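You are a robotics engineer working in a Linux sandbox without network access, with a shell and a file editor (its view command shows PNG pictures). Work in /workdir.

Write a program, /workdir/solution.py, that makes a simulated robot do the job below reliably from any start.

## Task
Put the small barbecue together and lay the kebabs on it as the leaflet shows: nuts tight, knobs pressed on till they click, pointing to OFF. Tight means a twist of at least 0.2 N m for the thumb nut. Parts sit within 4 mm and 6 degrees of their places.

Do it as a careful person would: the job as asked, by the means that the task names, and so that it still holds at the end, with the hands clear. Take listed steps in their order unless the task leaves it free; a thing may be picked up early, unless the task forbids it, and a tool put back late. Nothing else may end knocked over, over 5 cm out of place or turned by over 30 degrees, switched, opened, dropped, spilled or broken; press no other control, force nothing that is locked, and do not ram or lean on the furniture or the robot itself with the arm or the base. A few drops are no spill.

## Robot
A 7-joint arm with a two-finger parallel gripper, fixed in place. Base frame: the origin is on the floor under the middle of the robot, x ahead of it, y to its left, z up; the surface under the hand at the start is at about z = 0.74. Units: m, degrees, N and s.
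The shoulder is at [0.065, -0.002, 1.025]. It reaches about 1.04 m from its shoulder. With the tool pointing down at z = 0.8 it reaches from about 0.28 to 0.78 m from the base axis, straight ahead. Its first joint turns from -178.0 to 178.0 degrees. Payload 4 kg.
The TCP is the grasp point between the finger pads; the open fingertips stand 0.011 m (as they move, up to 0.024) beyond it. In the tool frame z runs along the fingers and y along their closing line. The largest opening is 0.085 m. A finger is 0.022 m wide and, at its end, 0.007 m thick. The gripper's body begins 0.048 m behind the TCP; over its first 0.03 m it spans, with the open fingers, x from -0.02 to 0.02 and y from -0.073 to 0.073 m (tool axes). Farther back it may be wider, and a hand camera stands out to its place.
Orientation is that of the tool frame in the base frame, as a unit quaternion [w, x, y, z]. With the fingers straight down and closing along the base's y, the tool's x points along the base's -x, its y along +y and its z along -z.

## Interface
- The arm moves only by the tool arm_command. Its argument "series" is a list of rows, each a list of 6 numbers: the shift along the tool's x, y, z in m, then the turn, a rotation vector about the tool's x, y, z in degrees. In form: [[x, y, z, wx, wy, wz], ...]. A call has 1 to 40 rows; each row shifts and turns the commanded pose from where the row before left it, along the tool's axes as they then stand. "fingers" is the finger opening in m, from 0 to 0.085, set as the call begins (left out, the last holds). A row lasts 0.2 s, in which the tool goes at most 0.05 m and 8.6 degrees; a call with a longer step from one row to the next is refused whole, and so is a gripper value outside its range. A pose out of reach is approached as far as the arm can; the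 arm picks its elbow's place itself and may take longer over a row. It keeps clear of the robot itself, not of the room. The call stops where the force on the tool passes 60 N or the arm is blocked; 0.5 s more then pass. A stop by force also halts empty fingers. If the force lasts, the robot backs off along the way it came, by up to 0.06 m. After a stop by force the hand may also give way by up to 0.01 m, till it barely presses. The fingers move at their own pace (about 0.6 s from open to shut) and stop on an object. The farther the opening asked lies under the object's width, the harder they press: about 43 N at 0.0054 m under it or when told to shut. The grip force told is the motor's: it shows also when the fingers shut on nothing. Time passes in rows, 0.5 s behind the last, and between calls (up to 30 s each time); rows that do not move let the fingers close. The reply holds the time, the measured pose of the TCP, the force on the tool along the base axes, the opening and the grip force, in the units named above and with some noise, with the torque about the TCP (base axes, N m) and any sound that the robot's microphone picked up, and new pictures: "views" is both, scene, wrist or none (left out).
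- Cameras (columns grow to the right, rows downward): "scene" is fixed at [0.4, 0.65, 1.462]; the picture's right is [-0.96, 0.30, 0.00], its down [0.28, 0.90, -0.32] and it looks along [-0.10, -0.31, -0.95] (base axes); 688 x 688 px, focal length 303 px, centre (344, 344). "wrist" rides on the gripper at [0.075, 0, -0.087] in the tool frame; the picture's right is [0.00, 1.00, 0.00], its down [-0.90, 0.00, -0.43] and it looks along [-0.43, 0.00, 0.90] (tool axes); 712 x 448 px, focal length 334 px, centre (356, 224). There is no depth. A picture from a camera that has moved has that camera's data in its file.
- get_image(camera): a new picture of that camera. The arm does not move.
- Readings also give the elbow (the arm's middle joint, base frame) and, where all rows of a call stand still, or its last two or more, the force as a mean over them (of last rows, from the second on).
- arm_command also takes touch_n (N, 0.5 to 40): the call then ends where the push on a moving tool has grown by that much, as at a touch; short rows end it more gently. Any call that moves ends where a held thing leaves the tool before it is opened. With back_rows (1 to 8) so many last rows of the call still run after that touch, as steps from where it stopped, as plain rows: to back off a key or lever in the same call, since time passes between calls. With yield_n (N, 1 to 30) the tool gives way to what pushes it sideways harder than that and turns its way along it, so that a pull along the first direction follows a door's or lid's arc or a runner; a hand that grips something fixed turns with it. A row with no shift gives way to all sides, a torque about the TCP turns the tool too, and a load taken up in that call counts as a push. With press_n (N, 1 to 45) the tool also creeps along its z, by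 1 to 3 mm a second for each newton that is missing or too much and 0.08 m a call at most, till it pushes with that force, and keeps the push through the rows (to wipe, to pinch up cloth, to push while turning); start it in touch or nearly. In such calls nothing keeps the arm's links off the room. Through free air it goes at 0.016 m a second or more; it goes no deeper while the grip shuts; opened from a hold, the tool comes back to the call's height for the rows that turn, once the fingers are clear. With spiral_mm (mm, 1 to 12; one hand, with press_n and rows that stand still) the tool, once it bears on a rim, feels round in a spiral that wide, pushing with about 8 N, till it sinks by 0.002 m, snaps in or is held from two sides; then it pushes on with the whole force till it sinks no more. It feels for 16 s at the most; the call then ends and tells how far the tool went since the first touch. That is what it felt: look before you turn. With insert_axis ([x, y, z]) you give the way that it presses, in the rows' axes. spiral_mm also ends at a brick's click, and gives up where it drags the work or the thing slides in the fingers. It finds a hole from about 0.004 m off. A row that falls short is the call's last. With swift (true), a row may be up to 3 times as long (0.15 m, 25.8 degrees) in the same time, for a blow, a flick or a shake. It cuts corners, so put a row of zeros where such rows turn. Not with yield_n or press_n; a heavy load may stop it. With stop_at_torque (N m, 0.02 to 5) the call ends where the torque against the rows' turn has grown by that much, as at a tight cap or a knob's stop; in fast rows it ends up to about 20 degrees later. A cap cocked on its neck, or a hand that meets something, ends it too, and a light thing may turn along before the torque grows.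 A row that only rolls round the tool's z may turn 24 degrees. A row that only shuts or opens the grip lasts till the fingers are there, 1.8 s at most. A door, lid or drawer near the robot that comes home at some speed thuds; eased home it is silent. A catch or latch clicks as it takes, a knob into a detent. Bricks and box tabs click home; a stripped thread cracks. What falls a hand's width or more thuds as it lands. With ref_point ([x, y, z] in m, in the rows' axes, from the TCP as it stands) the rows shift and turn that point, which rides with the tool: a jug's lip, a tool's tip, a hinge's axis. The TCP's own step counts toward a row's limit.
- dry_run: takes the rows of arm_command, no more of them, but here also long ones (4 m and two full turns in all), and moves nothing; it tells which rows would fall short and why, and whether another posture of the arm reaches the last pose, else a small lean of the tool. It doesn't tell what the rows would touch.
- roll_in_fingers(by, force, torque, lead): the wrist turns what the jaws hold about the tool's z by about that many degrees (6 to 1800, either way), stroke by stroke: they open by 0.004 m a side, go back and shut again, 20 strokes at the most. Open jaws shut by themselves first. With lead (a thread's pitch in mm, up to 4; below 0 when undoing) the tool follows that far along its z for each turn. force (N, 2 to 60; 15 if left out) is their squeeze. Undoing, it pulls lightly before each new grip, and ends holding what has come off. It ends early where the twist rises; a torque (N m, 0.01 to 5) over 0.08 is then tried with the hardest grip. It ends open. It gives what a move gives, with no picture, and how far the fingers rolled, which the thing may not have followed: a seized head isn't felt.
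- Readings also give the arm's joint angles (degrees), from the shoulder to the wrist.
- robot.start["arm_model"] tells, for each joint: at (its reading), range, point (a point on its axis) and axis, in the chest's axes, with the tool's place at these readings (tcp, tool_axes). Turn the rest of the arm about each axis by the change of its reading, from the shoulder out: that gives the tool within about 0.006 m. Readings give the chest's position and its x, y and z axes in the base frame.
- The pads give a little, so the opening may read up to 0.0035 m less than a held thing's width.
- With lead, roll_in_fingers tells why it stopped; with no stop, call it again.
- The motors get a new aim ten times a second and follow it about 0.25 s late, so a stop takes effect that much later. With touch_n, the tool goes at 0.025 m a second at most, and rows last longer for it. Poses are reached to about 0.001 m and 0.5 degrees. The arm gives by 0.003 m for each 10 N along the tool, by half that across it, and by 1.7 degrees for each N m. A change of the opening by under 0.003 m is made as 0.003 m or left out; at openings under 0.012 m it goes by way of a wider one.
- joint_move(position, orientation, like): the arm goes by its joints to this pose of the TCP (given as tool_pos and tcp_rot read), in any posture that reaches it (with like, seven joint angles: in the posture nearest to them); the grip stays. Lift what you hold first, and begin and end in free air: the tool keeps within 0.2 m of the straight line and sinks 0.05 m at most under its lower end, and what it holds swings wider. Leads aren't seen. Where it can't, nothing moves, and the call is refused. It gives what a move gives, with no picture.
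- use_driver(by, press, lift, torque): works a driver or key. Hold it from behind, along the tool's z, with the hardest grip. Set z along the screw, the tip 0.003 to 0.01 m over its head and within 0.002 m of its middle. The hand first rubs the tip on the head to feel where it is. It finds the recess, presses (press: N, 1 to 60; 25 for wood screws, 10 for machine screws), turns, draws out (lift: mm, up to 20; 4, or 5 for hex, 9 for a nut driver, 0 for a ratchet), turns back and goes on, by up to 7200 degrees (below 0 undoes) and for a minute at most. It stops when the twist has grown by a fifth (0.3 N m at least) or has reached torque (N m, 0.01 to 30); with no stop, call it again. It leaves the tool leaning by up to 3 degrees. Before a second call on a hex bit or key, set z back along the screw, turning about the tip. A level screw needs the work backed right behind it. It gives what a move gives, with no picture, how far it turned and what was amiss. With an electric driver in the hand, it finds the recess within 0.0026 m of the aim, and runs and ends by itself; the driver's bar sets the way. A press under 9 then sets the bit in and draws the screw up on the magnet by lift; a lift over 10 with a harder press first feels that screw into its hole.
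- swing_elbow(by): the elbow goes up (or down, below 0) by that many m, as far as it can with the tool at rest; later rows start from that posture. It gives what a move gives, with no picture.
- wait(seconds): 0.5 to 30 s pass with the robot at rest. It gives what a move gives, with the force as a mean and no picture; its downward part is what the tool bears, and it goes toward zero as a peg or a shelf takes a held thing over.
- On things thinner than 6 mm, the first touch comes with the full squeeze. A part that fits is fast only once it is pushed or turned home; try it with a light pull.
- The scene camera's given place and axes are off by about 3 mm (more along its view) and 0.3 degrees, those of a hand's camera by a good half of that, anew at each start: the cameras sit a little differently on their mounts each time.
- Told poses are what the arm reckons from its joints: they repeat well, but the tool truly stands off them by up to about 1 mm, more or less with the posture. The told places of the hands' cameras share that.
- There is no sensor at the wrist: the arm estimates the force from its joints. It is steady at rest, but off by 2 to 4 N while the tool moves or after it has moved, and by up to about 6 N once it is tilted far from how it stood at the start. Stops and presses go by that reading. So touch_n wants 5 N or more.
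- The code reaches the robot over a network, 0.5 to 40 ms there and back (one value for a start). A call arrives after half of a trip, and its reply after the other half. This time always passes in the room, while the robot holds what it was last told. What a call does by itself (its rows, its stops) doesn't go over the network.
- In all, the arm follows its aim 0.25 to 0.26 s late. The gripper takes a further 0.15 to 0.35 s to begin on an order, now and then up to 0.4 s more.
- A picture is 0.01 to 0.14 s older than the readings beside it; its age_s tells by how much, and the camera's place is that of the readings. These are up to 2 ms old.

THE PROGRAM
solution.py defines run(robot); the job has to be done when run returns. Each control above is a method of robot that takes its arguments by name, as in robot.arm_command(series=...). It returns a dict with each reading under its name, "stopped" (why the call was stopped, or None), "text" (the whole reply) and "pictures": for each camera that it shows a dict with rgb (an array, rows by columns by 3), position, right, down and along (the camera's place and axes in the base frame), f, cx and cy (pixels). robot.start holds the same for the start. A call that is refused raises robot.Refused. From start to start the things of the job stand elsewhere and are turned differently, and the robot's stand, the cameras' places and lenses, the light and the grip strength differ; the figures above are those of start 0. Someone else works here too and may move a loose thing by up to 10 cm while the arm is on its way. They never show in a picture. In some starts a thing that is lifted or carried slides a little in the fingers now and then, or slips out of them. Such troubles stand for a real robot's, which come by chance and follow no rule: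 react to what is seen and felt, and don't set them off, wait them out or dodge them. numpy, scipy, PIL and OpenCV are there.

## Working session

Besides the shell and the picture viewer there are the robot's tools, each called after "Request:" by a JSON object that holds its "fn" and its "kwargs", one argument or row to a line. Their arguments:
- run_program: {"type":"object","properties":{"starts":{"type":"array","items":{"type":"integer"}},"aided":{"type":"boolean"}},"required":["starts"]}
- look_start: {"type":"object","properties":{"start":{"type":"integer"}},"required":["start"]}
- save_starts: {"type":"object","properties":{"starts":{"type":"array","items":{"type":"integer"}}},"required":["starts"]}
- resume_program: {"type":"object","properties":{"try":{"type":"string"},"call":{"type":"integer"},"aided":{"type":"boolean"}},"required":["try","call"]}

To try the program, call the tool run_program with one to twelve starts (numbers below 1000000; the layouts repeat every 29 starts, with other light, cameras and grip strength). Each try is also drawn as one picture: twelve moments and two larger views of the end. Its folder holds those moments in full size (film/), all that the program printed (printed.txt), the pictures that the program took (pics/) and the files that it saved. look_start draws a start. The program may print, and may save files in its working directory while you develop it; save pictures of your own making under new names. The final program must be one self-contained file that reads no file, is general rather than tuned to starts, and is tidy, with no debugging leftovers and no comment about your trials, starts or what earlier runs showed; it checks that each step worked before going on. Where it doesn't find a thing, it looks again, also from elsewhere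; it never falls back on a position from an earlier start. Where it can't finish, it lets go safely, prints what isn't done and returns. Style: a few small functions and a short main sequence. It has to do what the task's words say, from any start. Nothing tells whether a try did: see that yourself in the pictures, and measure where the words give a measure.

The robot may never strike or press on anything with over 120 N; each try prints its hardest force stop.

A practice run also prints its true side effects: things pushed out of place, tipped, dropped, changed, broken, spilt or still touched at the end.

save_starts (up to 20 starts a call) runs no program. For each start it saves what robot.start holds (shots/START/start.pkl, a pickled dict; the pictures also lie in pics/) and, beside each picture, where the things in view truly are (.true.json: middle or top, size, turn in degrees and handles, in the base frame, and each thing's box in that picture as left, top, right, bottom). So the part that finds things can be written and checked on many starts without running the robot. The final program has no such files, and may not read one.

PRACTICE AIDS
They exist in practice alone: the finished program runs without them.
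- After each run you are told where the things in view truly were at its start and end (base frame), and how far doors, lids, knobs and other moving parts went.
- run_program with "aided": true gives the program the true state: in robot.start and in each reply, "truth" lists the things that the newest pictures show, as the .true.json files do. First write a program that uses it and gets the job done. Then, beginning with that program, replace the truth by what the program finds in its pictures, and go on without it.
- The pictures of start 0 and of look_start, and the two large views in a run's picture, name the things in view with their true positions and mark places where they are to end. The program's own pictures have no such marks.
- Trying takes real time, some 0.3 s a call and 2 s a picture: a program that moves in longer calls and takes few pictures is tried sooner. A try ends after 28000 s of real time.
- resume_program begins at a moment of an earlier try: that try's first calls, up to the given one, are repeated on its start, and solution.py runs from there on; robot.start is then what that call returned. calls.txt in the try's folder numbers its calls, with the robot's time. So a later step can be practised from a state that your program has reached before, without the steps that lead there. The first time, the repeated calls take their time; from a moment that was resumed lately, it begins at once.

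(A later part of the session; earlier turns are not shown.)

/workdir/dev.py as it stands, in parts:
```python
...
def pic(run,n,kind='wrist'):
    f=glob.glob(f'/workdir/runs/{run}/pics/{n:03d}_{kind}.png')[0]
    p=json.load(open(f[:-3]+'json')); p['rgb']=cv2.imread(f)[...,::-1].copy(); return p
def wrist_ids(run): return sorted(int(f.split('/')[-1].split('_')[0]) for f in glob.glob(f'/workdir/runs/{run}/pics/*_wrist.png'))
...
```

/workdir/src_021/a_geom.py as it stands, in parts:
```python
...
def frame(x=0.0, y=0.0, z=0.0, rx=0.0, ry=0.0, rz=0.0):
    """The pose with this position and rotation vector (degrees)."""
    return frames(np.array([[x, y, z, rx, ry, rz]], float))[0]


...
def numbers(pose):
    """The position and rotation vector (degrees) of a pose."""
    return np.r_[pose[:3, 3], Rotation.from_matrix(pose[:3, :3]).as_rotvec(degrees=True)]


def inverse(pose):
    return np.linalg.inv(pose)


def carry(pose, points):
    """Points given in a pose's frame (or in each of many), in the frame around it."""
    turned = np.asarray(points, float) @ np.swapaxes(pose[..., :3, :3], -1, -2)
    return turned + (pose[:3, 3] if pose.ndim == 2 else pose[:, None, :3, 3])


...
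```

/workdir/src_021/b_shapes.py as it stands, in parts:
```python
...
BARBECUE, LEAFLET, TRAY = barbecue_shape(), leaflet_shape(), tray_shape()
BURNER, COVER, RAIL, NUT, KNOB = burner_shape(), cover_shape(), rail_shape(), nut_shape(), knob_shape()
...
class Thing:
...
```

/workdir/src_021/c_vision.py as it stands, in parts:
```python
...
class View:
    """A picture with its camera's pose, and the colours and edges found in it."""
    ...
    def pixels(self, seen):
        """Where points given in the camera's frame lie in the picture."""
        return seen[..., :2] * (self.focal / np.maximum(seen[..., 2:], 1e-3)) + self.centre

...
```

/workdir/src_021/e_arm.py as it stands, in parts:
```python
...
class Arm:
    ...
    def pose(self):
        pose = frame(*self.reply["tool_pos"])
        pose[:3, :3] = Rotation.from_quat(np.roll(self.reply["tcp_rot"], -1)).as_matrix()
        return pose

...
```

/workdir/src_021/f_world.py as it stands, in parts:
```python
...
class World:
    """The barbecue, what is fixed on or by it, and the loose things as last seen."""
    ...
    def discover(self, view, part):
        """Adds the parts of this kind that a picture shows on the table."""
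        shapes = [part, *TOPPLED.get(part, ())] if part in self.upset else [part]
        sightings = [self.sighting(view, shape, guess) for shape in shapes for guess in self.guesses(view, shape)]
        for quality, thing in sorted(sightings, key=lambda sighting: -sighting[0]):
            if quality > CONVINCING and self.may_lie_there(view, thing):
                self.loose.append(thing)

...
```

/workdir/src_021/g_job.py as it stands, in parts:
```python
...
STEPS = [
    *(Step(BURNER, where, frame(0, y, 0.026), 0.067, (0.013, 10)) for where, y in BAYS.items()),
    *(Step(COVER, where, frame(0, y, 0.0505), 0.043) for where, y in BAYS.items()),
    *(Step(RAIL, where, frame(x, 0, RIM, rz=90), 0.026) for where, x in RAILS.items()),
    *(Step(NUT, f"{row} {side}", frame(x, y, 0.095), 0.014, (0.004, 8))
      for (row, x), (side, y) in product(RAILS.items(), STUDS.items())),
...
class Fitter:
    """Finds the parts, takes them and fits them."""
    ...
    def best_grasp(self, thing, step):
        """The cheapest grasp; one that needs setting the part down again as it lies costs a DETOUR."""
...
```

Request:
{"fn": "run_program", "kwargs": {
  "starts": [145,146,147,148,149,150,151,152,153,154,155,156]
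}}

```text
start 145: the program ran to its end; ended at 1439 s after 495 calls; force stops 0; side effects: none; picture: runs/022_start145/film.png
truly, at the start (base frame, m): burner tube middle [0.206, 0.519, 0.75], turned 141.0 degrees; flame cover middle [0.164, 0.64, 0.754], turned -33.0 degrees; burner tube middle [0.072, 0.47, 0.75], turned -38.0 degrees; flame cover middle [0.327, 0.713, 0.754], turned -33.0 degrees; skewer rail middle [-0.057, 0.62, 0.755], turned -97.0 degrees; skewer rail middle [0.058, 0.577, 0.755], turned 56.0 degrees; lamb kebab middle [0.741, 0.135, 0.756], turned -32.0 degrees; lamb kebab middle [0.653, 0.19, 0.756], turned -32.0 degrees; chicken kebab middle [0.785, 0.107, 0.756], turned -32.0 degrees; chicken kebab middle [0.697, 0.162, 0.756], turned -32.0 degrees; gas knob middle [0.464, 0.139, 0.75], turned 65.0 degrees; gas knob middle [0.562, 0.192, 0.75], turned 38.0 degrees; thumb nut middle [0.17, 0.327, 0.748], turned 79.0 degrees; thumb nut middle [0.481, 0.206, 0.748], turned -89.0 degrees; thumb nut middle [0.233, 0.275, 0.748], turned -122.0 degrees; thumb nut middle [0.654, 0.421, 0.748], turned -16.0 degrees
truly, at the end (base frame, m): flame cover middle [0.455, 0.38, 0.804], turned -33.0 degrees; flame cover middle [0.352, 0.446, 0.804], turned -33.0 degrees; skewer rail middle [0.455, 0.491, 0.84], turned 147.0 degrees; skewer rail middle [0.353, 0.335, 0.84], turned -33.0 degrees; lamb kebab middle [0.322, 0.424, 0.844], turned -33.0 degrees; lamb kebab middle [0.365, 0.398, 0.844], turned -33.0 degrees; chicken kebab middle [0.447, 0.342, 0.844], turned -33.0 degrees; chicken kebab middle [0.405, 0.37, 0.844], turned -33.0 degrees; gas knob middle [0.381, 0.264, 0.793], turned -32.0 degrees; gas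 knob middle [0.277, 0.331, 0.793], turned -33.0 degrees; thumb nut middle [0.238, 0.41, 0.837], turned 133.0 degrees; thumb nut middle [0.339, 0.566, 0.837], turned -63.0 degrees; thumb nut middle [0.469, 0.26, 0.837], turned -170.0 degrees; thumb nut middle [0.57, 0.416, 0.837], turned -56.0 degrees

start 146: the program ran to its end; ended at 1544 s after 530 calls; force stops 0; side effects: none; picture: runs/022_start146/film.png
truly, at the start (base frame, m): burner tube middle [0.175, 0.489, 0.75], turned -65.0 degrees; flame cover middle [0.346, 0.625, 0.754], turned -55.0 degrees; burner tube middle [0.26, 0.437, 0.75], turned -21.0 degrees; flame cover middle [0.412, 0.548, 0.754], turned -79.0 degrees; skewer rail middle [0.17, 0.639, 0.755], turned 37.0 degrees; skewer rail middle [0.168, 0.571, 0.755], turned 37.0 degrees; lamb kebab middle [0.675, -0.098, 0.756], turned -79.0 degrees; lamb kebab middle [0.654, 0.003, 0.756], turned -79.0 degrees; chicken kebab middle [0.685, -0.149, 0.756], turned -79.0 degrees; chicken kebab middle [0.664, -0.048, 0.756], turned -79.0 degrees; gas knob middle [0.543, 0.097, 0.75], turned -177.0 degrees; gas knob middle [0.343, 0.111, 0.75], turned -163.0 degrees; thumb nut middle [0.178, 0.747, 0.748], turned -103.0 degrees; thumb nut middle [0.212, 0.323, 0.748], turned -157.0 degrees; thumb nut middle [0.646, 0.161, 0.748], turned 7.0 degrees; thumb nut middle [0.442, 0.059, 0.748], turned 156.0 degrees
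truly, at the end (base frame, m): flame cover middle [0.42, 0.351, 0.804], turned -55.0 degrees; flame cover middle [0.49, 0.249, 0.804], turned -55.0 degrees; skewer rail middle [0.38, 0.247, 0.84], turned 125.0 degrees; skewer rail middle [0.531, 0.355, 0.84], turned 126.0 degrees; lamb kebab middle [0.385, 0.342, 0.844], turned -54.0 degrees; lamb kebab middle [0.413, 0.301, 0.844], turned -55.0 degrees; chicken kebab middle [0.472, 0.219, 0.844], turned -55.0 degrees; chicken kebab middle [0.443, 0.26, 0.844], turned -54.0 degrees; gas knob middle [0.307, 0.271, 0.793], turned -56.0 degrees; gas knob middle [0.379, 0.17, 0.793], turned -56.0 degrees; thumb nut middle [0.3, 0.359, 0.837], turned -133.0 degrees; thumb nut middle [0.611, 0.241, 0.837], turned 76.0 degrees; thumb nut middle [0.451, 0.466, 0.837], turned 99.0 degrees; thumb nut middle [0.459, 0.134, 0.837], turned 174.0 degrees
thumb nut, back left: it is no longer where it was
thumb nut, front right: it slipped out of the jaws

start 147: the program ran to its end; ended at 1118 s after 392 calls; force stops 0; side effects: none; picture: runs/022_start147/film.png
truly, at the start (base frame, m): burner tube middle [0.141, 0.435, 0.75], turned -40.0 degrees; flame cover middle [0.314, 0.567, 0.754], turned -46.0 degrees; burner tube middle [0.204, 0.407, 0.75], turned -49.0 degrees; flame cover middle [0.534, 0.484, 0.754], turned -146.0 degrees; skewer rail middle [0.158, 0.616, 0.755], turned 31.0 degrees; skewer rail middle [0.197, 0.556, 0.755], turned 39.0 degrees; lamb kebab middle [0.71, -0.072, 0.756], turned -37.0 degrees; lamb kebab middle [0.627, -0.009, 0.756], turned -37.0 degrees; chicken kebab middle [0.752, -0.103, 0.756], turned -37.0 degrees; chicken kebab middle [0.669, -0.04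, 0.756], turned -37.0 degrees; gas knob middle [0.318, 0.119, 0.75], turned 0.0 degrees; gas knob middle [0.429, 0.034, 0.75], turned 3.0 degrees; thumb nut middle [0.271, 0.187, 0.748], turned 4.0 degrees; thumb nut middle [0.22, 0.222, 0.748], turned 124.0 degrees; thumb nut middle [0.616, 0.36, 0.748], turned -49.0 degrees; thumb nut middle [0.653, 0.156, 0.748], turned 126.0 degrees
truly, at the end (base frame, m): flame cover middle [0.423, 0.327, 0.804], turned -51.0 degrees; flame cover middle [0.501, 0.231, 0.804], turned 129.0 degrees; skewer rail middle [0.39, 0.22, 0.84], turned -51.0 degrees; skewer rail middle [0.535, 0.337, 0.84], turned -51.0 degrees; lamb kebab middle [0.71, -0.072, 0.756], turned -37.0 degrees; lamb kebab middle [0.627, -0.009, 0.756], turned -37.0 degrees; chicken kebab middle [0.752, -0.103, 0.756], turned -37.0 degrees; chicken kebab middle [0.669, -0.04, 0.756], turned -37.0 degrees; gas knob middle [0.318, 0.119, 0.75], turned 0.0 degrees; gas knob middle [0.429, 0.034, 0.75], turned 3.0 degrees; thumb nut middle [0.303, 0.327, 0.837], turned 38.0 degrees; thumb nut middle [0.621, 0.229, 0.837], turned 65.0 degrees; thumb nut middle [0.513, 0.447, 0.753], turned 29.0 degrees; thumb nut middle [0.448, 0.444, 0.837], turned -135.0 degrees; kebab tray middle [0.689, -0.056, 0.746], turned -37.0 degrees
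thumb nut, back left: stopped in row 5: the held thing left the tool; the commanded pose is now the measured one
Stopped: no thumb nut is found that the hand can take. Not done: front right thumb nut, left gas knob, right gas knob, outer left lamb kebab, inner left lamb kebab, inner right chicken kebab, outer right chicken kebab

start 148: the program ran to its end; ended at 1533 s after 551 calls; force stops 0; side effects: none; picture: runs/022_start148/film.png
truly, at the start (base frame, m): burner tube middle [0.057, 0.541, 0.75], turned -35.0 degrees; flame cover middle [0.208, 0.681, 0.754], turned -42.0 degrees; burner tube middle [0.095, 0.506, 0.75], turned -46.0 degrees; flame cover middle [0.344, 0.687, 0.754], turned 128.0 degrees; skewer rail middle [0.08, 0.693, 0.755], turned -122.0 degrees; skewer rail middle [-0.019, 0.796, 0.755], turned 44.0 degrees; lamb kebab middle [0.663, 0.088, 0.756], turned -60.0 degrees; lamb kebab middle [0.611, 0.177, 0.756], turned -60.0 degrees; chicken kebab middle [0.69, 0.043, 0.756], turned -60.0 degrees; chicken kebab middle [0.637, 0.133, 0.756], turned -60.0 degrees; gas knob middle [0.379, 0.168, 0.75], turned 174.0 degrees; gas knob middle [0.291, 0.2, 0.75], turned -151.0 degrees; thumb nut middle [0.171, 0.317, 0.748], turned 178.0 degrees; thumb nut middle [0.133, 0.421, 0.748], turned -127.0 degrees; thumb nut middle [0.6, 0.402, 0.748], turned -148.0 degrees; thumb nut middle [0.481, 0.214, 0.748], turned -141.0 degrees
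truly, at the end (base frame, m): flame cover middle [0.419, 0.36, 0.804], turned -46.0 degrees; flame cover middle [0.334, 0.448, 0.804], turned 135.0 degrees; skewer rail middle [0.444, 0.469, 0.84], turned -46.0 degrees; skewer rail middle [0.31, 0.339, 0.84], turned 135.0 degrees; lamb kebab middle [0.299, 0.433, 0.844], turned -46.0 degrees; lamb kebab middle [0.333, 0.397, 0.844], turned -46.0 degrees; chicken kebab middle [0.404, 0.326, 0.844], turned -46.0 degrees; chicken kebab middle [0.369, 0.363, 0.844], turned -46.0 degrees; gas knob middle [0.235, 0.352, 0.793], turned -46.0 degrees; gas knob middle [0.321, 0.263, 0.793], turned -46.0 degrees; thumb nut middle [0.407, 0.24, 0.837], turned 121.0 degrees; thumb nut middle [0.54, 0.37, 0.837], turned 169.0 degrees; thumb nut middle [0.346, 0.568, 0.837], turned -109.0 degrees; thumb nut middle [0.214, 0.437, 0.837], turned -38.0 degrees
flame cover, left: it is no longer where it was
flame cover, left: it slipped out of the jaws
lamb kebab, inner left: stopped in row 4: the held thing left the tool; the commanded pose is now the measured one

start 149: the program ran to its end; ended at 1478 s after 513 calls; force stops 0; side effects: none; picture: runs/022_start149/film.png
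truly, at the start (base frame, m): burner tube middle [0.48, 0.269, 0.75], turned -93.0 degrees; flame cover middle [0.669, 0.28, 0.754], turned -90.0 degrees; burner tube middle [0.551, 0.512, 0.75], turned -63.0 degrees; flame cover middle [0.599, 0.191, 0.754], turned 104.0 degrees; skewer rail middle [0.541, 0.426, 0.755], turned 0.0 degrees; skewer rail middle [0.681, 0.344, 0.755], turned -3.0 degrees; lamb kebab middle [0.574, -0.492, 0.756], turned -103.0 degrees; lamb kebab middle [0.598, -0.39, 0.756], turned -103.0 degrees; chicken kebab middle [0.562, -0.542, 0.756], turned -103.0 degrees; chicken kebab middle [0.586, -0.441, 0.756], turned -103.0 degrees; gas knob middle [0.39, -0.072, 0.75], turned -12.0 degrees; gas knob middle [0.587, -0.271, 0.75], turned -148.0 degrees; thumb nut middle [0.368, 0.082, 0.748], turned -61.0 degrees; thumb nut middle [0.365, 0.197, 0.748], turned 109.0 degrees; thumb nut middle [0.378, -0.265, 0.748], turned -46.0 degrees; thumb nut middle [0.74, -0.016, 0.748], turned -53.0 degrees
truly, at the end (base frame, m): flame cover middle [0.586, 0.023, 0.804], turned -92.0 degrees; flame cover middle [0.579, -0.1, 0.804], turned 88.0 degrees; skewer rail middle [0.489, -0.035, 0.84], turned -93.0 degrees; skewer rail middle [0.675, -0.043, 0.84], turned -93.0 degrees; lamb kebab middle [0.551, 0.038, 0.844], turned -92.0 degrees; lamb kebab middle [0.549, -0.012, 0.844], turned -93.0 degrees; chicken kebab middle [0.545, -0.111, 0.844], turned -93.0 degrees; chicken kebab middle [0.547, -0.062, 0.844], turned -93.0 degrees; gas knob middle [0.442, -0.094, 0.793], turned -92.0 degrees; gas knob middle [0.448, 0.03, 0.793], turned -93.0 degrees; thumb nut middle [0.483, -0.172, 0.837], turned -102.0 degrees; thumb nut middle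 [0.669, -0.181, 0.837], turned 34.0 degrees; thumb nut middle [0.682, 0.095, 0.837], turned 6.0 degrees; thumb nut middle [0.496, 0.104, 0.837], turned -24.0 degrees
thumb nut, back right: it is no longer where it was
thumb nut, front right: it slipped out of the jaws

start 150: the program ran to its end; ended at 1478 s after 495 calls; force stops 0; side effects: none; picture: runs/022_start150/film.png
truly, at the start (base frame, m): burner tube middle [0.173, 0.545, 0.75], turned -71.0 degrees; flame cover middle [0.357, 0.652, 0.754], turned -62.0 degrees; burner tube middle [0.216, 0.478, 0.75], turned -56.0 degrees; flame cover middle [0.397, 0.584, 0.754], turned -64.0 degrees; skewer rail middle [0.222, 0.82, 0.755], turned 46.0 degrees; skewer rail middle [0.304, 0.703, 0.755], turned 24.0 degrees; lamb kebab middle [0.698, -0.054, 0.756], turned -58.0 degrees; lamb kebab middle [0.643, 0.035, 0.756], turned -58.0 degrees; chicken kebab middle [0.725, -0.098, 0.756], turned -58.0 degrees; chicken kebab middle [0.67, -0.009, 0.756], turned -58.0 degrees; gas knob middle [0.401, 0.104, 0.75], turned 156.0 degrees; gas knob middle [0.571, 0.092, 0.75], turned -48.0 degrees; thumb nut middle [0.232, 0.392, 0.748], turned 83.0 degrees; thumb nut middle [0.262, 0.31, 0.748], turned -85.0 degrees; thumb nut middle [0.616, 0.198, 0.748], turned -121.0 degrees; thumb nut middle [0.665, 0.302, 0.748], turned -118.0 degrees
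truly, at the end (base frame, m): flame cover middle [0.504, 0.276, 0.804], turned -60.0 degrees; flame cover middle [0.441, 0.383, 0.804], turned -59.0 degrees; skewer rail middle [0.392, 0.282, 0.84], turned 120.0 degrees; skewer rail middle [0.552, 0.376, 0.84], turned 120.0 degrees; lamb kebab middle [0.405, 0.377, 0.844], turned -60.0 degrees; lamb kebab middle [0.43, 0.333, 0.844], turned -60.0 degrees; chicken kebab middle [0.454, 0.29, 0.844], turned -60.0 degrees; chicken kebab middle [0.479, 0.247, 0.844], turned -60.0 degrees; gas knob middle [0.384, 0.206, 0.793], turned -60.0 degrees; gas knob middle [0.321, 0.313, 0.793], turned -60.0 degrees; thumb nut middle [0.482, 0.495, 0.837], turned 84.0 degrees; thumb nut middle [0.322, 0.401, 0.837], turned 123.0 degrees; thumb nut middle [0.461, 0.163, 0.837], turned -73.0 degrees; thumb nut middle [0.622, 0.257, 0.837], turned -161.0 degrees
chicken kebab, inner right: it is no longer where it was

start 151: the program ran to its end; ended at 1456 s after 510 calls; force stops 0; side effects: none; picture: runs/022_start151/film.png
truly, at the start (base frame, m): burner tube middle [0.339, 0.177, 0.75], turned 46.0 degrees; flame cover middle [0.557, 0.106, 0.754], turned -73.0 degrees; burner tube middle [0.295, 0.021, 0.75], turned 124.0 degrees; flame cover middle [0.629, -0.083, 0.754], turned 3.0 degrees; skewer rail middle [0.47, 0.333, 0.755], turned 158.0 degrees; skewer rail middle [0.637, 0.208, 0.755], turned 172.0 degrees; lamb kebab middle [0.473, -0.61, 0.756], turned -97.0 degrees; lamb kebab middle [0.486, -0.507, 0.756], turned -97.0 degrees; chicken kebab middle [0.467, -0.662, 0.756], turned -97.0 degrees; chicken kebab middle [0.48, -0.558, 0.756], turned -97.0 degrees; gas knob middle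 [0.289, -0.373, 0.75], turned -30.0 degrees; gas knob middle [0.263, -0.229, 0.75], turned -67.0 degrees; thumb nut middle [0.258, -0.12, 0.748], turned 105.0 degrees; thumb nut middle [0.412, 0.013, 0.748], turned -144.0 degrees; thumb nut middle [0.588, -0.398, 0.748], turned -101.0 degrees; thumb nut middle [0.629, -0.278, 0.748], turned -92.0 degrees
truly, at the end (base frame, m): flame cover middle [0.454, -0.15, 0.804], turned -90.0 degrees; flame cover middle [0.453, -0.273, 0.804], turned -90.0 degrees; skewer rail middle [0.361, -0.211, 0.84], turned 90.0 degrees; skewer rail middle [0.546, -0.21, 0.84], turned 90.0 degrees; lamb kebab middle [0.419, -0.136, 0.844], turned -90.0 degrees; lamb kebab middle [0.42, -0.186, 0.844], turned -90.0 degrees; chicken kebab middle [0.419, -0.286, 0.844], turned -90.0 degrees; chicken kebab middle [0.419, -0.235, 0.844], turned -90.0 degrees; gas knob middle [0.316, -0.149, 0.793], turned -90.0 degrees; gas knob middle [0.316, -0.273, 0.793], turned -89.0 degrees; thumb nut middle [0.361, -0.349, 0.837], turned -178.0 degrees; thumb nut middle [0.361, -0.073, 0.837], turned 126.0 degrees; thumb nut middle [0.547, -0.349, 0.837], turned -113.0 degrees; thumb nut middle [0.547, -0.073, 0.837], turned -96.0 degrees
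burner tube, right: stopped in row 4: the held thing left the tool; the commanded pose is now the measured one

start 152: the program ran to its end; ended at 1269 s after 458 calls; force stops 0; side effects: sg nut3 on the floor; picture: runs/022_start152/film.png
truly, at the start (base frame, m): burner tube middle [0.207, 0.597, 0.75], turned -53.0 degrees; flame cover middle [0.27, 0.778, 0.754], turned -46.0 degrees; burner tube middle [0.295, 0.576, 0.75], turned -48.0 degrees; flame cover middle [0.486, 0.647, 0.754], turned -75.0 degrees; skewer rail middle [0.105, 0.785, 0.755], turned -139.0 degrees; skewer rail middle [0.203, 0.645, 0.755], turned 35.0 degrees; lamb kebab middle [0.739, 0.004, 0.756], turned -69.0 degrees; lamb kebab middle [0.702, 0.101, 0.756], turned -69.0 degrees; chicken kebab middle [0.758, -0.044, 0.756], turned -69.0 degrees; chicken kebab middle [0.721, 0.053, 0.756], turned -69.0 degrees; gas knob middle [0.416, 0.16, 0.75], turned 16.0 degrees; gas knob middle [0.344, 0.224, 0.75], turned -144.0 degrees; thumb nut middle [0.364, 0.548, 0.748], turned -59.0 degrees; thumb nut middle [0.244, 0.394, 0.748], turned -139.0 degrees; thumb nut middle [0.686, 0.374, 0.748], turned -160.0 degrees; thumb nut middle [0.529, 0.127, 0.748], turned 149.0 degrees
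truly, at the end (base frame, m): flame cover middle [0.516, 0.322, 0.804], turned -55.0 degrees; flame cover middle [0.445, 0.423, 0.804], turned -55.0 degrees; skewer rail middle [0.404, 0.319, 0.84], turned -55.0 degrees; skewer rail middle [0.557, 0.426, 0.84], turned 125.0 degrees; lamb kebab middle [0.739, 0.004, 0.756], turned -69.0 degrees; lamb kebab middle [0.702, 0.101, 0.756], turned -69.0 degrees; chicken kebab middle [0.758, -0.044, 0.756], turned -69.0 degrees; chicken kebab middle [0.721, 0.053, 0.756], turned -69.0 degrees; gas knob middle [0.416, 0.16, 0.75], turned 16.0 degrees; gas knob middle [0.344, 0.224, 0.75], turned -144.0 degrees; thumb nut middle [0.477, 0.539, 0.837], turned -83.0 degrees; thumb nut middle [0.636, 0.314, 0.837], turned -149.0 degrees; thumb nut middle [0.325, 0.432, 0.837], turned 139.0 degrees; thumb nut middle [-0.093, -0.537, 0.008], turned 123.0 degrees; kebab tray middle [0.73, 0.028, 0.746], turned -69.0 degrees
thumb nut, back left: stopped in row 11: the held thing left the tool; the commanded pose is now the measured one
thumb nut, front left: stopped in row 5: the held thing left the tool; the commanded pose is now the measured one
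Stopped: no thumb nut is found that the hand can take. Not done: front right thumb nut, left gas knob, right gas knob, outer left lamb kebab, inner left lamb kebab, inner right chicken kebab, outer right chicken kebab

start 153: the program ran to its end; ended at 1441 s after 494 calls; force stops 0; side effects: none; picture: runs/022_start153/film.png
truly, at the start (base frame, m): burner tube middle [0.216, 0.467, 0.75], turned -41.0 degrees; flame cover middle [0.377, 0.556, 0.754], turned -61.0 degrees; burner tube middle [0.196, 0.348, 0.75], turned 106.0 degrees; flame cover middle [0.394, 0.461, 0.754], turned -54.0 degrees; skewer rail middle [0.249, 0.58, 0.755], turned -143.0 degrees; skewer rail middle [0.438, 0.425, 0.755], turned -147.0 degrees; lamb kebab middle [0.767, -0.13, 0.756], turned -45.0 degrees; lamb kebab middle [0.694, -0.056, 0.756], turned -45.0 degrees; chicken kebab middle [0.804, -0.167, 0.756], turned -45.0 degrees; chicken kebab middle [0.73, -0.093, 0.756], turned -45.0 degrees; gas knob middle [0.346, 0.033, 0.75], turned -160.0 degrees; gas knob middle [0.451, -0.003, 0.75], turned 46.0 degrees; thumb nut middle [0.243, 0.23, 0.748], turned -66.0 degrees; thumb nut middle [0.595, 0.326, 0.748], turned -157.0 degrees; thumb nut middle [0.491, -0.055, 0.748], turned 33.0 degrees; thumb nut middle [0.674, 0.044, 0.748], turned 38.0 degrees
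truly, at the end (base frame, m): flame cover middle [0.445, 0.275, 0.804], turned -55.0 degrees; flame cover middle [0.514, 0.174, 0.804], turned -55.0 degrees; skewer rail middle [0.555, 0.278, 0.84], turned 125.0 degrees; skewer rail middle [0.404, 0.171, 0.84], turned 125.0 degrees; lamb kebab middle [0.408, 0.266, 0.844], turned -55.0 degrees; lamb kebab middle [0.438, 0.226, 0.844], turned -55.0 degrees; chicken kebab middle [0.494, 0.144, 0.844], turned -55.0 degrees; chicken kebab middle [0.466, 0.184, 0.844], turned -55.0 degrees; gas knob middle [0.331, 0.196, 0.793], turned -55.0 degrees; gas knob middle [0.402, 0.094, 0.793], turned -54.0 degrees; thumb nut middle [0.482, 0.058, 0.837], turned -68.0 degrees; thumb nut middle [0.324, 0.284, 0.837], turned -124.0 degrees; thumb nut middle [0.635, 0.165, 0.837], turned 22.0 degrees; thumb nut middle [0.476, 0.391, 0.837], turned 111.0 degrees
flame cover, left: it is no longer where it was

start 154: the program ran to its end; ended at 1495 s after 519 calls; force stops 0; side effects: none; picture: runs/022_start154/film.png
truly, at the start (base frame, m): burner tube middle [0.063, 0.563, 0.75], turned 155.0 degrees; flame cover middle [0.289, 0.568, 0.754], turned -48.0 degrees; burner tube middle [0.197, 0.402, 0.75], turned -58.0 degrees; flame cover middle [0.403, 0.546, 0.754], turned -64.0 degrees; skewer rail middle [0.052, 0.671, 0.755], turned 39.0 degrees; skewer rail middle [0.183, 0.563, 0.755], turned 43.0 degrees; lamb kebab middle [0.711, -0.047, 0.756], turned -25.0 degrees; lamb kebab middle [0.617, -0.003, 0.756], turned -25.0 degrees; chicken kebab middle [0.758, -0.07, 0.756], turned -25.0 degrees; chicken kebab middle [0.664, -0.025, 0.756], turned -25.0 degrees; gas knob middle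 [0.433, 0.023, 0.75], turned -28.0 degrees; gas knob middle [0.37, 0.09, 0.75], turned 26.0 degrees; thumb nut middle [0.135, 0.431, 0.748], turned -169.0 degrees; thumb nut middle [0.291, 0.156, 0.748], turned 37.0 degrees; thumb nut middle [0.707, 0.279, 0.748], turned -113.0 degrees; thumb nut middle [0.646, 0.306, 0.748], turned 111.0 degrees
truly, at the end (base frame, m): flame cover middle [0.41, 0.336, 0.804], turned -49.0 degrees; flame cover middle [0.491, 0.242, 0.804], turned -49.0 degrees; skewer rail middle [0.38, 0.229, 0.84], turned -49.0 degrees; skewer rail middle [0.521, 0.35, 0.84], turned -49.0 degrees; lamb kebab middle [0.376, 0.323, 0.844], turned -49.0 degrees; lamb kebab middle [0.409, 0.286, 0.844], turned -49.0 degrees; chicken kebab middle [0.473, 0.21, 0.844], turned -49.0 degrees; chicken kebab middle [0.441, 0.248, 0.844], turned -49.0 degrees; gas knob middle [0.306, 0.246, 0.793], turned -49.0 degrees; gas knob middle [0.387, 0.152, 0.793], turned -47.0 degrees; thumb nut middle [0.611, 0.246, 0.837], turned 96.0 degrees; thumb nut middle [0.471, 0.124, 0.837], turned -23.0 degrees; thumb nut middle [0.43, 0.454, 0.837], turned -78.0 degrees; thumb nut middle [0.29, 0.332, 0.837], turned 148.0 degrees
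lamb kebab, outer left: stopped in row 6: the held thing left the tool; the commanded pose is now the measured one

start 155: the program ran to its end; ended at 1410 s after 468 calls; force stops 0; side effects: none; picture: runs/022_start155/film.png
truly, at the start (base frame, m): burner tube middle [0.387, 0.186, 0.75], turned 164.0 degrees; flame cover middle [0.701, 0.201, 0.754], turned -105.0 degrees; burner tube middle [0.505, 0.177, 0.75], turned -92.0 degrees; flame cover middle [0.735, 0.102, 0.754], turned -121.0 degrees; skewer rail middle [0.701, 0.407, 0.755], turned 178.0 degrees; skewer rail middle [0.679, 0.271, 0.755], turned 164.0 degrees; lamb kebab middle [0.406, -0.496, 0.756], turned -115.0 degrees; lamb kebab middle [0.45, -0.402, 0.756], turned -115.0 degrees; chicken kebab middle [0.384, -0.543, 0.756], turned -115.0 degrees; chicken kebab middle [0.428, -0.449, 0.756], turned -115.0 degrees; gas knob middle [0.325, -0.191, 0.75], turned -76.0 degrees; gas knob middle [0.327, -0.263, 0.75], turned -59.0 degrees; thumb nut middle [0.451, 0.13, 0.748], turned 160.0 degrees; thumb nut middle [0.355, -0.078, 0.748], turned 72.0 degrees; thumb nut middle [0.709, -0.164, 0.748], turned 47.0 degrees; thumb nut middle [0.557, -0.303, 0.748], turned 37.0 degrees
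truly, at the end (base frame, m): flame cover middle [0.546, -0.158, 0.804], turned -105.0 degrees; flame cover middle [0.577, -0.039, 0.804], turned -105.0 degrees; skewer rail middle [0.471, -0.075, 0.84], turned -105.0 degrees; skewer rail middle [0.651, -0.123, 0.84], turned -105.0 degrees; lamb kebab middle [0.546, -0.018, 0.844], turned -105.0 degrees; lamb kebab middle [0.533, -0.066, 0.844], turned -105.0 degrees; chicken kebab middle [0.508, -0.162, 0.844], turned -105.0 degrees; chicken kebab middle [0.521, -0.114, 0.844], turned -105.0 degrees; gas knob middle [0.411, -0.123, 0.793], turned -105.0 degrees; gas knob middle [0.443, -0.003, 0.793], turned -105.0 degrees; thumb nut middle [0.685, 0.011, 0.837], turned 171.0 degrees; thumb nut middle [0.436, -0.208, 0.837], turned 13.0 degrees; thumb nut middle [0.615, -0.256, 0.837], turned -17.0 degrees; thumb nut middle [0.506, 0.059, 0.837], turned 168.0 degrees

start 156: the program ran to its end; ended at 1520 s after 526 calls; force stops 0; side effects: none; picture: runs/022_start156/film.png
truly, at the start (base frame, m): burner tube middle [0.402, 0.149, 0.75], turned -89.0 degrees; flame cover middle [0.612, 0.111, 0.754], turned -86.0 degrees; burner tube middle [0.394, 0.067, 0.75], turned -96.0 degrees; flame cover middle [0.727, -0.043, 0.754], turned 14.0 degrees; skewer rail middle [0.618, 0.346, 0.755], turned 168.0 degrees; skewer rail middle [0.614, 0.246, 0.755], turned 2.0 degrees; lamb kebab middle [0.599, -0.559, 0.756], turned -72.0 degrees; lamb kebab middle [0.567, -0.46, 0.756], turned -72.0 degrees; chicken kebab middle [0.615, -0.608, 0.756], turned -72.0 degrees; chicken kebab middle [0.583, -0.509, 0.756], turned -72.0 degrees; gas knob middle [0.386, -0.365, 0.75], turned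 -42.0 degrees; gas knob middle [0.721, -0.278, 0.75], turned -150.0 degrees; thumb nut middle [0.407, -0.02, 0.748], turned -64.0 degrees; thumb nut middle [0.443, -0.35, 0.748], turned 177.0 degrees; thumb nut middle [0.36, -0.182, 0.748], turned -123.0 degrees; thumb nut middle [0.715, -0.21, 0.748], turned 146.0 degrees
truly, at the end (base frame, m): flame cover middle [0.557, -0.09, 0.804], turned -84.0 degrees; flame cover middle [0.569, -0.213, 0.804], turned 96.0 degrees; skewer rail middle [0.47, -0.161, 0.84], turned 96.0 degrees; skewer rail middle [0.655, -0.143, 0.84], turned -84.0 degrees; lamb kebab middle [0.527, -0.13, 0.844], turned -84.0 degrees; lamb kebab middle [0.521, -0.081, 0.844], turned -84.0 degrees; chicken kebab middle [0.536, -0.23, 0.844], turned -84.0 degrees; chicken kebab middle [0.531, -0.18, 0.844], turned -84.0 degrees; gas knob middle [0.419, -0.104, 0.793], turned -85.0 degrees; gas knob middle [0.431, -0.227, 0.793], turned -88.0 degrees; thumb nut middle [0.484, -0.299, 0.837], turned -61.0 degrees; thumb nut middle [0.641, -0.005, 0.837], turned 124.0 degrees; thumb nut middle [0.669, -0.28, 0.837], turned 169.0 degrees; thumb nut middle [0.456, -0.024, 0.837], turned -179.0 degrees
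thumb nut, front right: it does not go into its seat
```

```bash
cd /workdir && cp solution.py final_022.py && ls runs/022_start147 && grep -n "left the tool" -B8 -A6 runs/022_start147/calls.txt | cut -c1-200 | head -40; head -5 runs/022_start147/calls.txt | cut -c1-300; ls runs/022_start147/pics | wc -l
```

```text
calls.txt
film
film.png
pics
printed.txt
solution.py
1 1.0 s arm_command
2 1.0 s get_image
3 9.7 s arm_command
4 11.6 s joint_move
5 12.9 s arm_command
246
```

View /workdir/runs/022_start147/film.png

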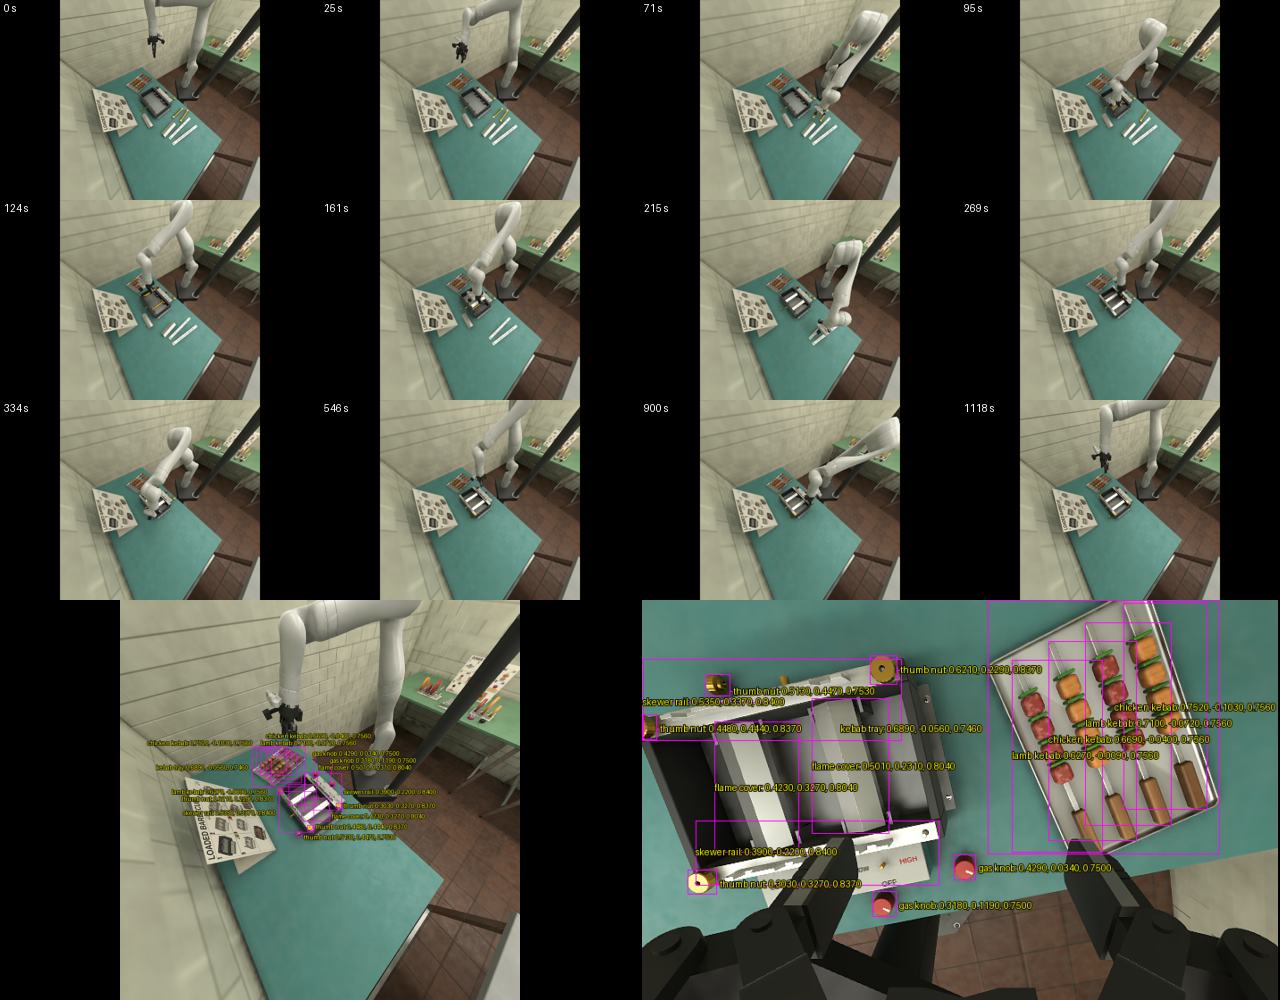

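```bash
cd /workdir && cat > t24.py <<'E'
from dev import *
run='022_start147'; P=np.array([.513,.447,.753])
ids=wrist_ids(run); out=[]
for n in ids:
    p=pic(run,n); v=View(p)
    seen=carry(inverse(v.camera),P); u=v.pixels(seen)
    if n>60 and seen[2]>0 and 20<u[0]<690 and 20<u[1]<430:
        out.append((n,u,np.linalg.norm(seen)))
        print(n,u.round(),np.linalg.norm(seen).round(2),p.get('time'))
ims=[]
for n,u,d in out[:24]:
    im=pic(run,n)['rgb']; c=cv2.getRectSubPix(im,(60,60),tuple(map(float,u))); c=cv2.resize(c,None,fx=3.3,fy=3.3,interpolation=cv2.INTER_CUBIC)
    cv2.putText(c,str(n),(3,14),0,.5,(255,255,0)); ims.append(c)
while len(ims)%6: ims.append(0*ims[0])
cv2.imwrite('v/a.png',np.vstack([np.hstack(ims[i:i+6]) for i in range(0,len(ims),6)])[...,::-1])
print(ids[-1], pic(run,ids[-1]).keys())
E
python3 t24.py
```

```text
126 [309. 224.] 0.27 None
131 [282. 271.] 0.18 None
137 [271. 302.] 0.16 None
165 [295. 283.] 0.31 None
168 [288. 306.] 0.28 None
170 [289. 304.] 0.28 None
172 [290. 306.] 0.28 None
174 [288. 306.] 0.28 None
177 [283. 327.] 0.27 None
182 [298. 270.] 0.33 None
197 [ 86. 281.] 0.39 None
199 [ 61. 306.] 0.37 None
201 [ 56. 306.] 0.37 None
204 [ 55. 305.] 0.37 None
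206 [ 61. 305.] 0.37 None
208 [ 34. 327.] 0.35 None
212 [105. 269.] 0.4 None
215 [197. 230.] 0.3 None
218 [127. 307.] 0.23 None
225 [ 92. 339.] 0.21 None
231 [225. 200.] 0.35 None
233 [189. 409.] 0.46 None
247 [441. 141.] 0.25 None
249 [450. 149.] 0.22 None
252 [450. 149.] 0.22 None
268 [279. 142.] 0.29 None
284 [ 78. 242.] 0.37 None
286 [ 50. 258.] 0.34 None
288 [ 55. 264.] 0.35 None
290 [ 50. 265.] 0.35 None
292 [ 55. 263.] 0.35 None
309 [490. 346.] 0.41 None
343 [ 83. 200.] 0.38 None
370 [278.  52.] 0.49 None
374 [473.  50.] 0.5 None
378 [669.  54.] 0.62 None
382 [81. 51.] 0.59 None
388 [278. 194.] 0.44 None
391 [473. 193.] 0.45 None
394 [666. 193.] 0.59 None
397 [ 82. 193.] 0.55 None
422 [322.  24.] 0.33 None
426 [474.  25.] 0.35 None
428 [169.  23.] 0.37 None
430 [132.  76.] 0.38 None
434 [281.  74.] 0.33 None
436 dict_keys(['position', 'right', 'down', 'along', 'f', 'cx', 'cy', 'age_s', 'rgb'])
```

```bash
cd /workdir && sed -i 's/out\[:24\]/out[-30:]/' t24.py && python3 t24.py >/dev/null
```

```text
(no output)
```

View /workdir/v/a.png

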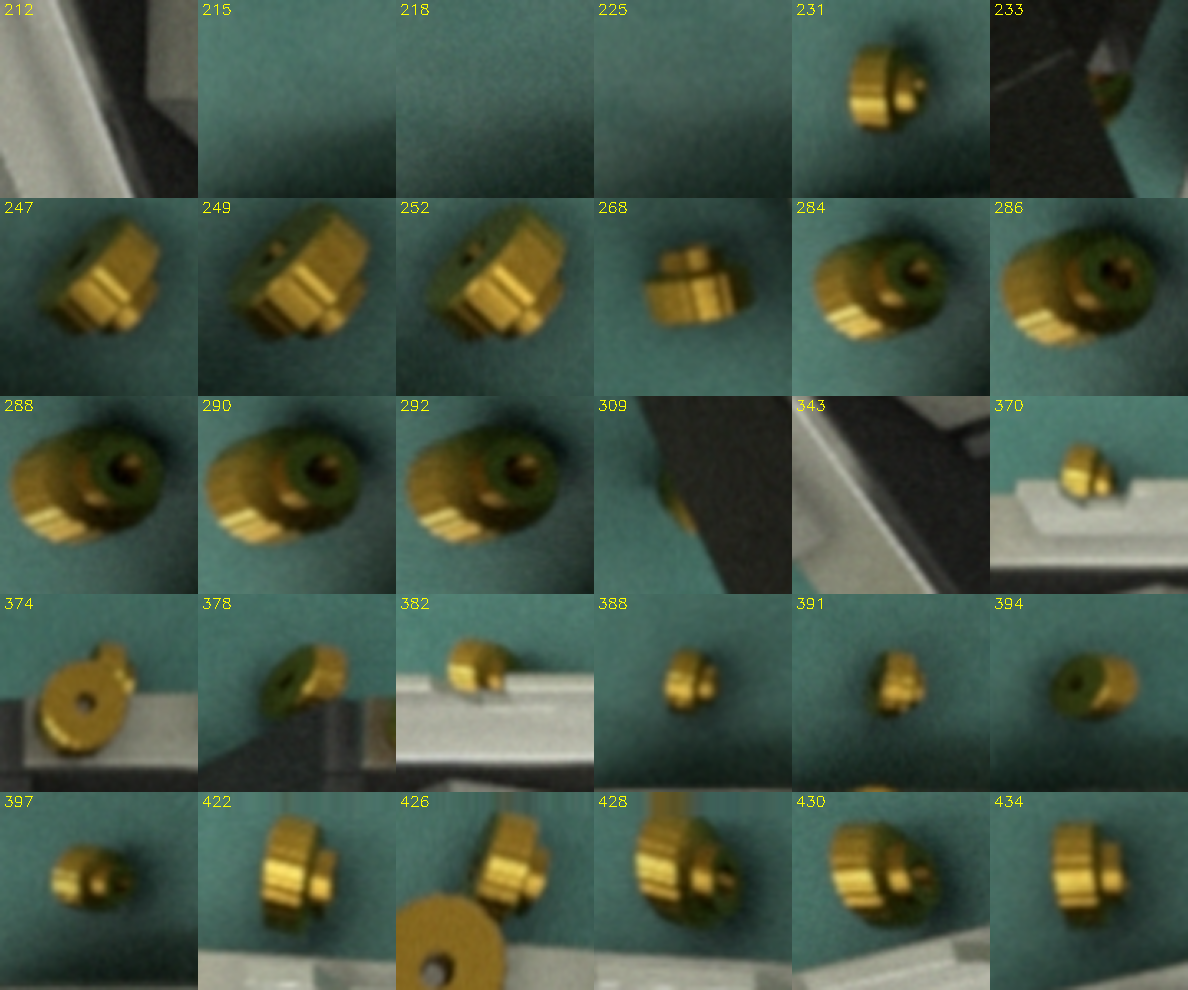

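```bash
cd /workdir && cat > t25.py <<'E'
from dev import *
run='022_start147'
w=World(); w.barbecue=frame(.4622,.2785,.74,rz=38.9); w.fixed=[Thing(BARBECUE,w.barbecue)]+[Thing(s.shape,w.barbecue@s.seat) for s in STEPS[:6]]
w.upset.add(NUT)
p0=pic(run,wrist_ids(run)[0])
for n in (231,268,388,422,434):
    w.loose=[]; v=View(pic(run,n)); w.discover(v,NUT)
    for t in w.loose:
        if np.linalg.norm(t.pose[:2,3]-[.513,.447])<.02:
            f=Fitter.__new__(Fitter); f.world=w
            print(n,t.shape.name,numbers(inverse(w.barbecue)@t.pose).round(3),f.best_grasp(t,STEPS[9])[0])
E
python3 t25.py; cat x_drop.py; cat x_topple.py
```

```text
231 thumb nut on its side [ 0.149  0.097  0.     0.     0.    71.538] inf
268 thumb nut overturned [  0.141   0.099   0.      0.      0.    -38.9  ] 31.252393247385246
388 thumb nut on its side [ 0.149  0.098  0.     0.     0.    85.545] inf
422 thumb nut on its side [ 0.148  0.098  0.     0.     0.    82.952] inf
434 thumb nut on its side [ 0.149  0.097  0.     0.     0.    79.806] inf
TRAVEL[NUT] = 0
def _noscrew(s, t): s.held = None
Fitter.screw_down = _noscrew
def _drop(f, step, rng):
    """practice only: let the part fall from the usual carrying height somewhere near its seat"""
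    seat = f.fetch(step); w, arm = f.world, f.arm
    for _ in range(300):
        p = w.barbecue @ frame(*(seat[:2, 3] * .7 + rng.normal(size=2) * (.03, .045)), rng.uniform(.11, .15), rz=heading(seat) + rng.normal() * 18)
        if effort(p @ inverse(f.held.pose), .03, arm.gap, w.things()) < 9 and .025 < clearance(carry(p, step.shape.hull), w.things(), .06) < .05: break
    f.travel(p @ inverse(f.held.pose)); arm.jaws(arm.gap + .015); arm.jaws(0.001); _log("DROPPED", step.shape.name, _state["n"])
    f.recover(step)
def _run(robot):
    f = Fitter(robot); f.get_bearings(); rng = np.random.default_rng(int(abs(f.world.barbecue[0, 3]) * 1e6))
    drops = [int(rng.integers(2)) + k for k in (0, 2, 4, 6, 10, 12)]
    for k in (0, 1, 2, 3, 4, 5, 6, 7, 10, 11, 12, 13):
        step = STEPS[k]
        try:
            if k in drops:
                try: _drop(f, step, rng)
                except Setback as e: print("drop:", e); f.recover(step)
            f.do(step)
        except (Setback, DeadEnd) as e: print("DEAD", _t(), step.where, step.shape.name, e); _log("DEAD"); f.withdraw(step); _dump(f); f.world.upset.discard(step.shape)
_parts = {s: s.part for s in HOLDS}
Shape.part = property(lambda s: _parts.get(s, s))
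TRAVEL[NUT] = 0
def _noscrew(s, t): s.held = None
Fitter.screw_down = _noscrew
def _only(f, step, thing):
    """pick this very thing and set it down"""
    bg = f.best_grasp
    f.best_grasp = lambda t, st: bg(t, st) if (t is thing or t not in f.world.loose) else (np.inf, None)
    try: f.pick(step)
    finally: del f.best_grasp
def _topple(f, part, kind, rng):
    w, arm = f.world, f.arm
    step = next(s for s in STEPS if s.shape is part)
    mid = {BURNER: STANDING_BURNER, COVER: STANDING_COVER}.get(part) or TOPPLED[part][0]
    if part is not RAIL: part.then = mid
    try:
        thing = min((t for t in w.loose if t.shape is part and t not in _done), key=lambda t: f.best_grasp(t, step)[0])
        for _ in range(2):
            _only(f, step, thing)
            if part is RAIL or f.held.shape is mid: break
            f.set_down(step); thing = w.loose[-1]
    finally: part.then = None
    if part is RAIL:
        ld = f.lay_down
        def drop(pose, laid, opening):
            ways = [shifted(pose, .035 * UP) @ frame(rx=a) @ inverse(f.held.pose) for a in (68, -68)]
            f.travel(min(ways, key=lambda p: effort(p, .04, .02, w.things()) + abs(np.linalg.norm(wrist_offset(p)) - .45))); f.release(.03); w.loose.append(Thing(RAIL, pose))
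        f.lay_down = drop
        try: f.set_down(step)
        finally: del f.lay_down
    else:
        f.set_down(step)
        if kind:
            thing = w.loose[-1]; f.world.update(arm.look())
            if part is COVER: HOLDS[mid] = replace(HOLDS[mid], along=(0.015,)); grasps.cache_clear(); mid.then = OVERTURNED_FLAT
            else: thing.pose = thing.pose @ frame(rz=kind)
            up = w.update
            if part in (NUT, KNOB): w.update = lambda *a, **k: None; f.inspect = lambda: None
            try:
                _only(f, step, thing); f.set_down(step)
            finally:
                w.update = up; f.__dict__.pop("inspect", None)
                if part is COVER: HOLDS[mid] = replace(HOLDS[mid], along=(-0.002,)); grasps.cache_clear(); mid.then = COVER
    t = w.loose[-1]; _done.append(t); t.seen_from = -1
    for d in (.2, .34): next(f.looks_at(t.pose, d), None)
    _log("TOPPLED", part.name, kind, _state["n"], [(x["tilt"], x["centre"]) for x in _TRUTH.get(_state["n"], []) if x["name"] == part.name])
OVERTURNED_FLAT = replace(COVER, name="flat over", rest=frame(z=.0273, rx=180)); HOLDS[OVERTURNED_FLAT] = HOLDS[COVER]; _parts[OVERTURNED_FLAT] = COVER
_done = []
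def _run(robot):
    f = Fitter(robot); f.get_bearings(); rng = np.random.default_rng(int(abs(f.world.barbecue[0, 3]) * 1e6))
    for part, kind in ((BURNER, rng.choice([90, 180, 270])), (COVER, 180), (RAIL, 0), (NUT, 0), (NUT, 180), (KNOB, 0), (KNOB, 180)):
        try: _topple(f, part, kind, rng)
        except (Setback, DeadEnd) as e:
            print("topple failed", part.name, kind, e)
            if f.held: f.release(.07)
    _dump(f); _log("PHASE2")
    for t in _done:
        if t in f.world.loose: f.world.forget(t)
        f.world.upset.add(t.shape.part)
    for step in STEPS[:12]:
        try: f.do(step)
        except (Setback, DeadEnd) as e: print("DEAD", step.where, step.shape.name, e)
```

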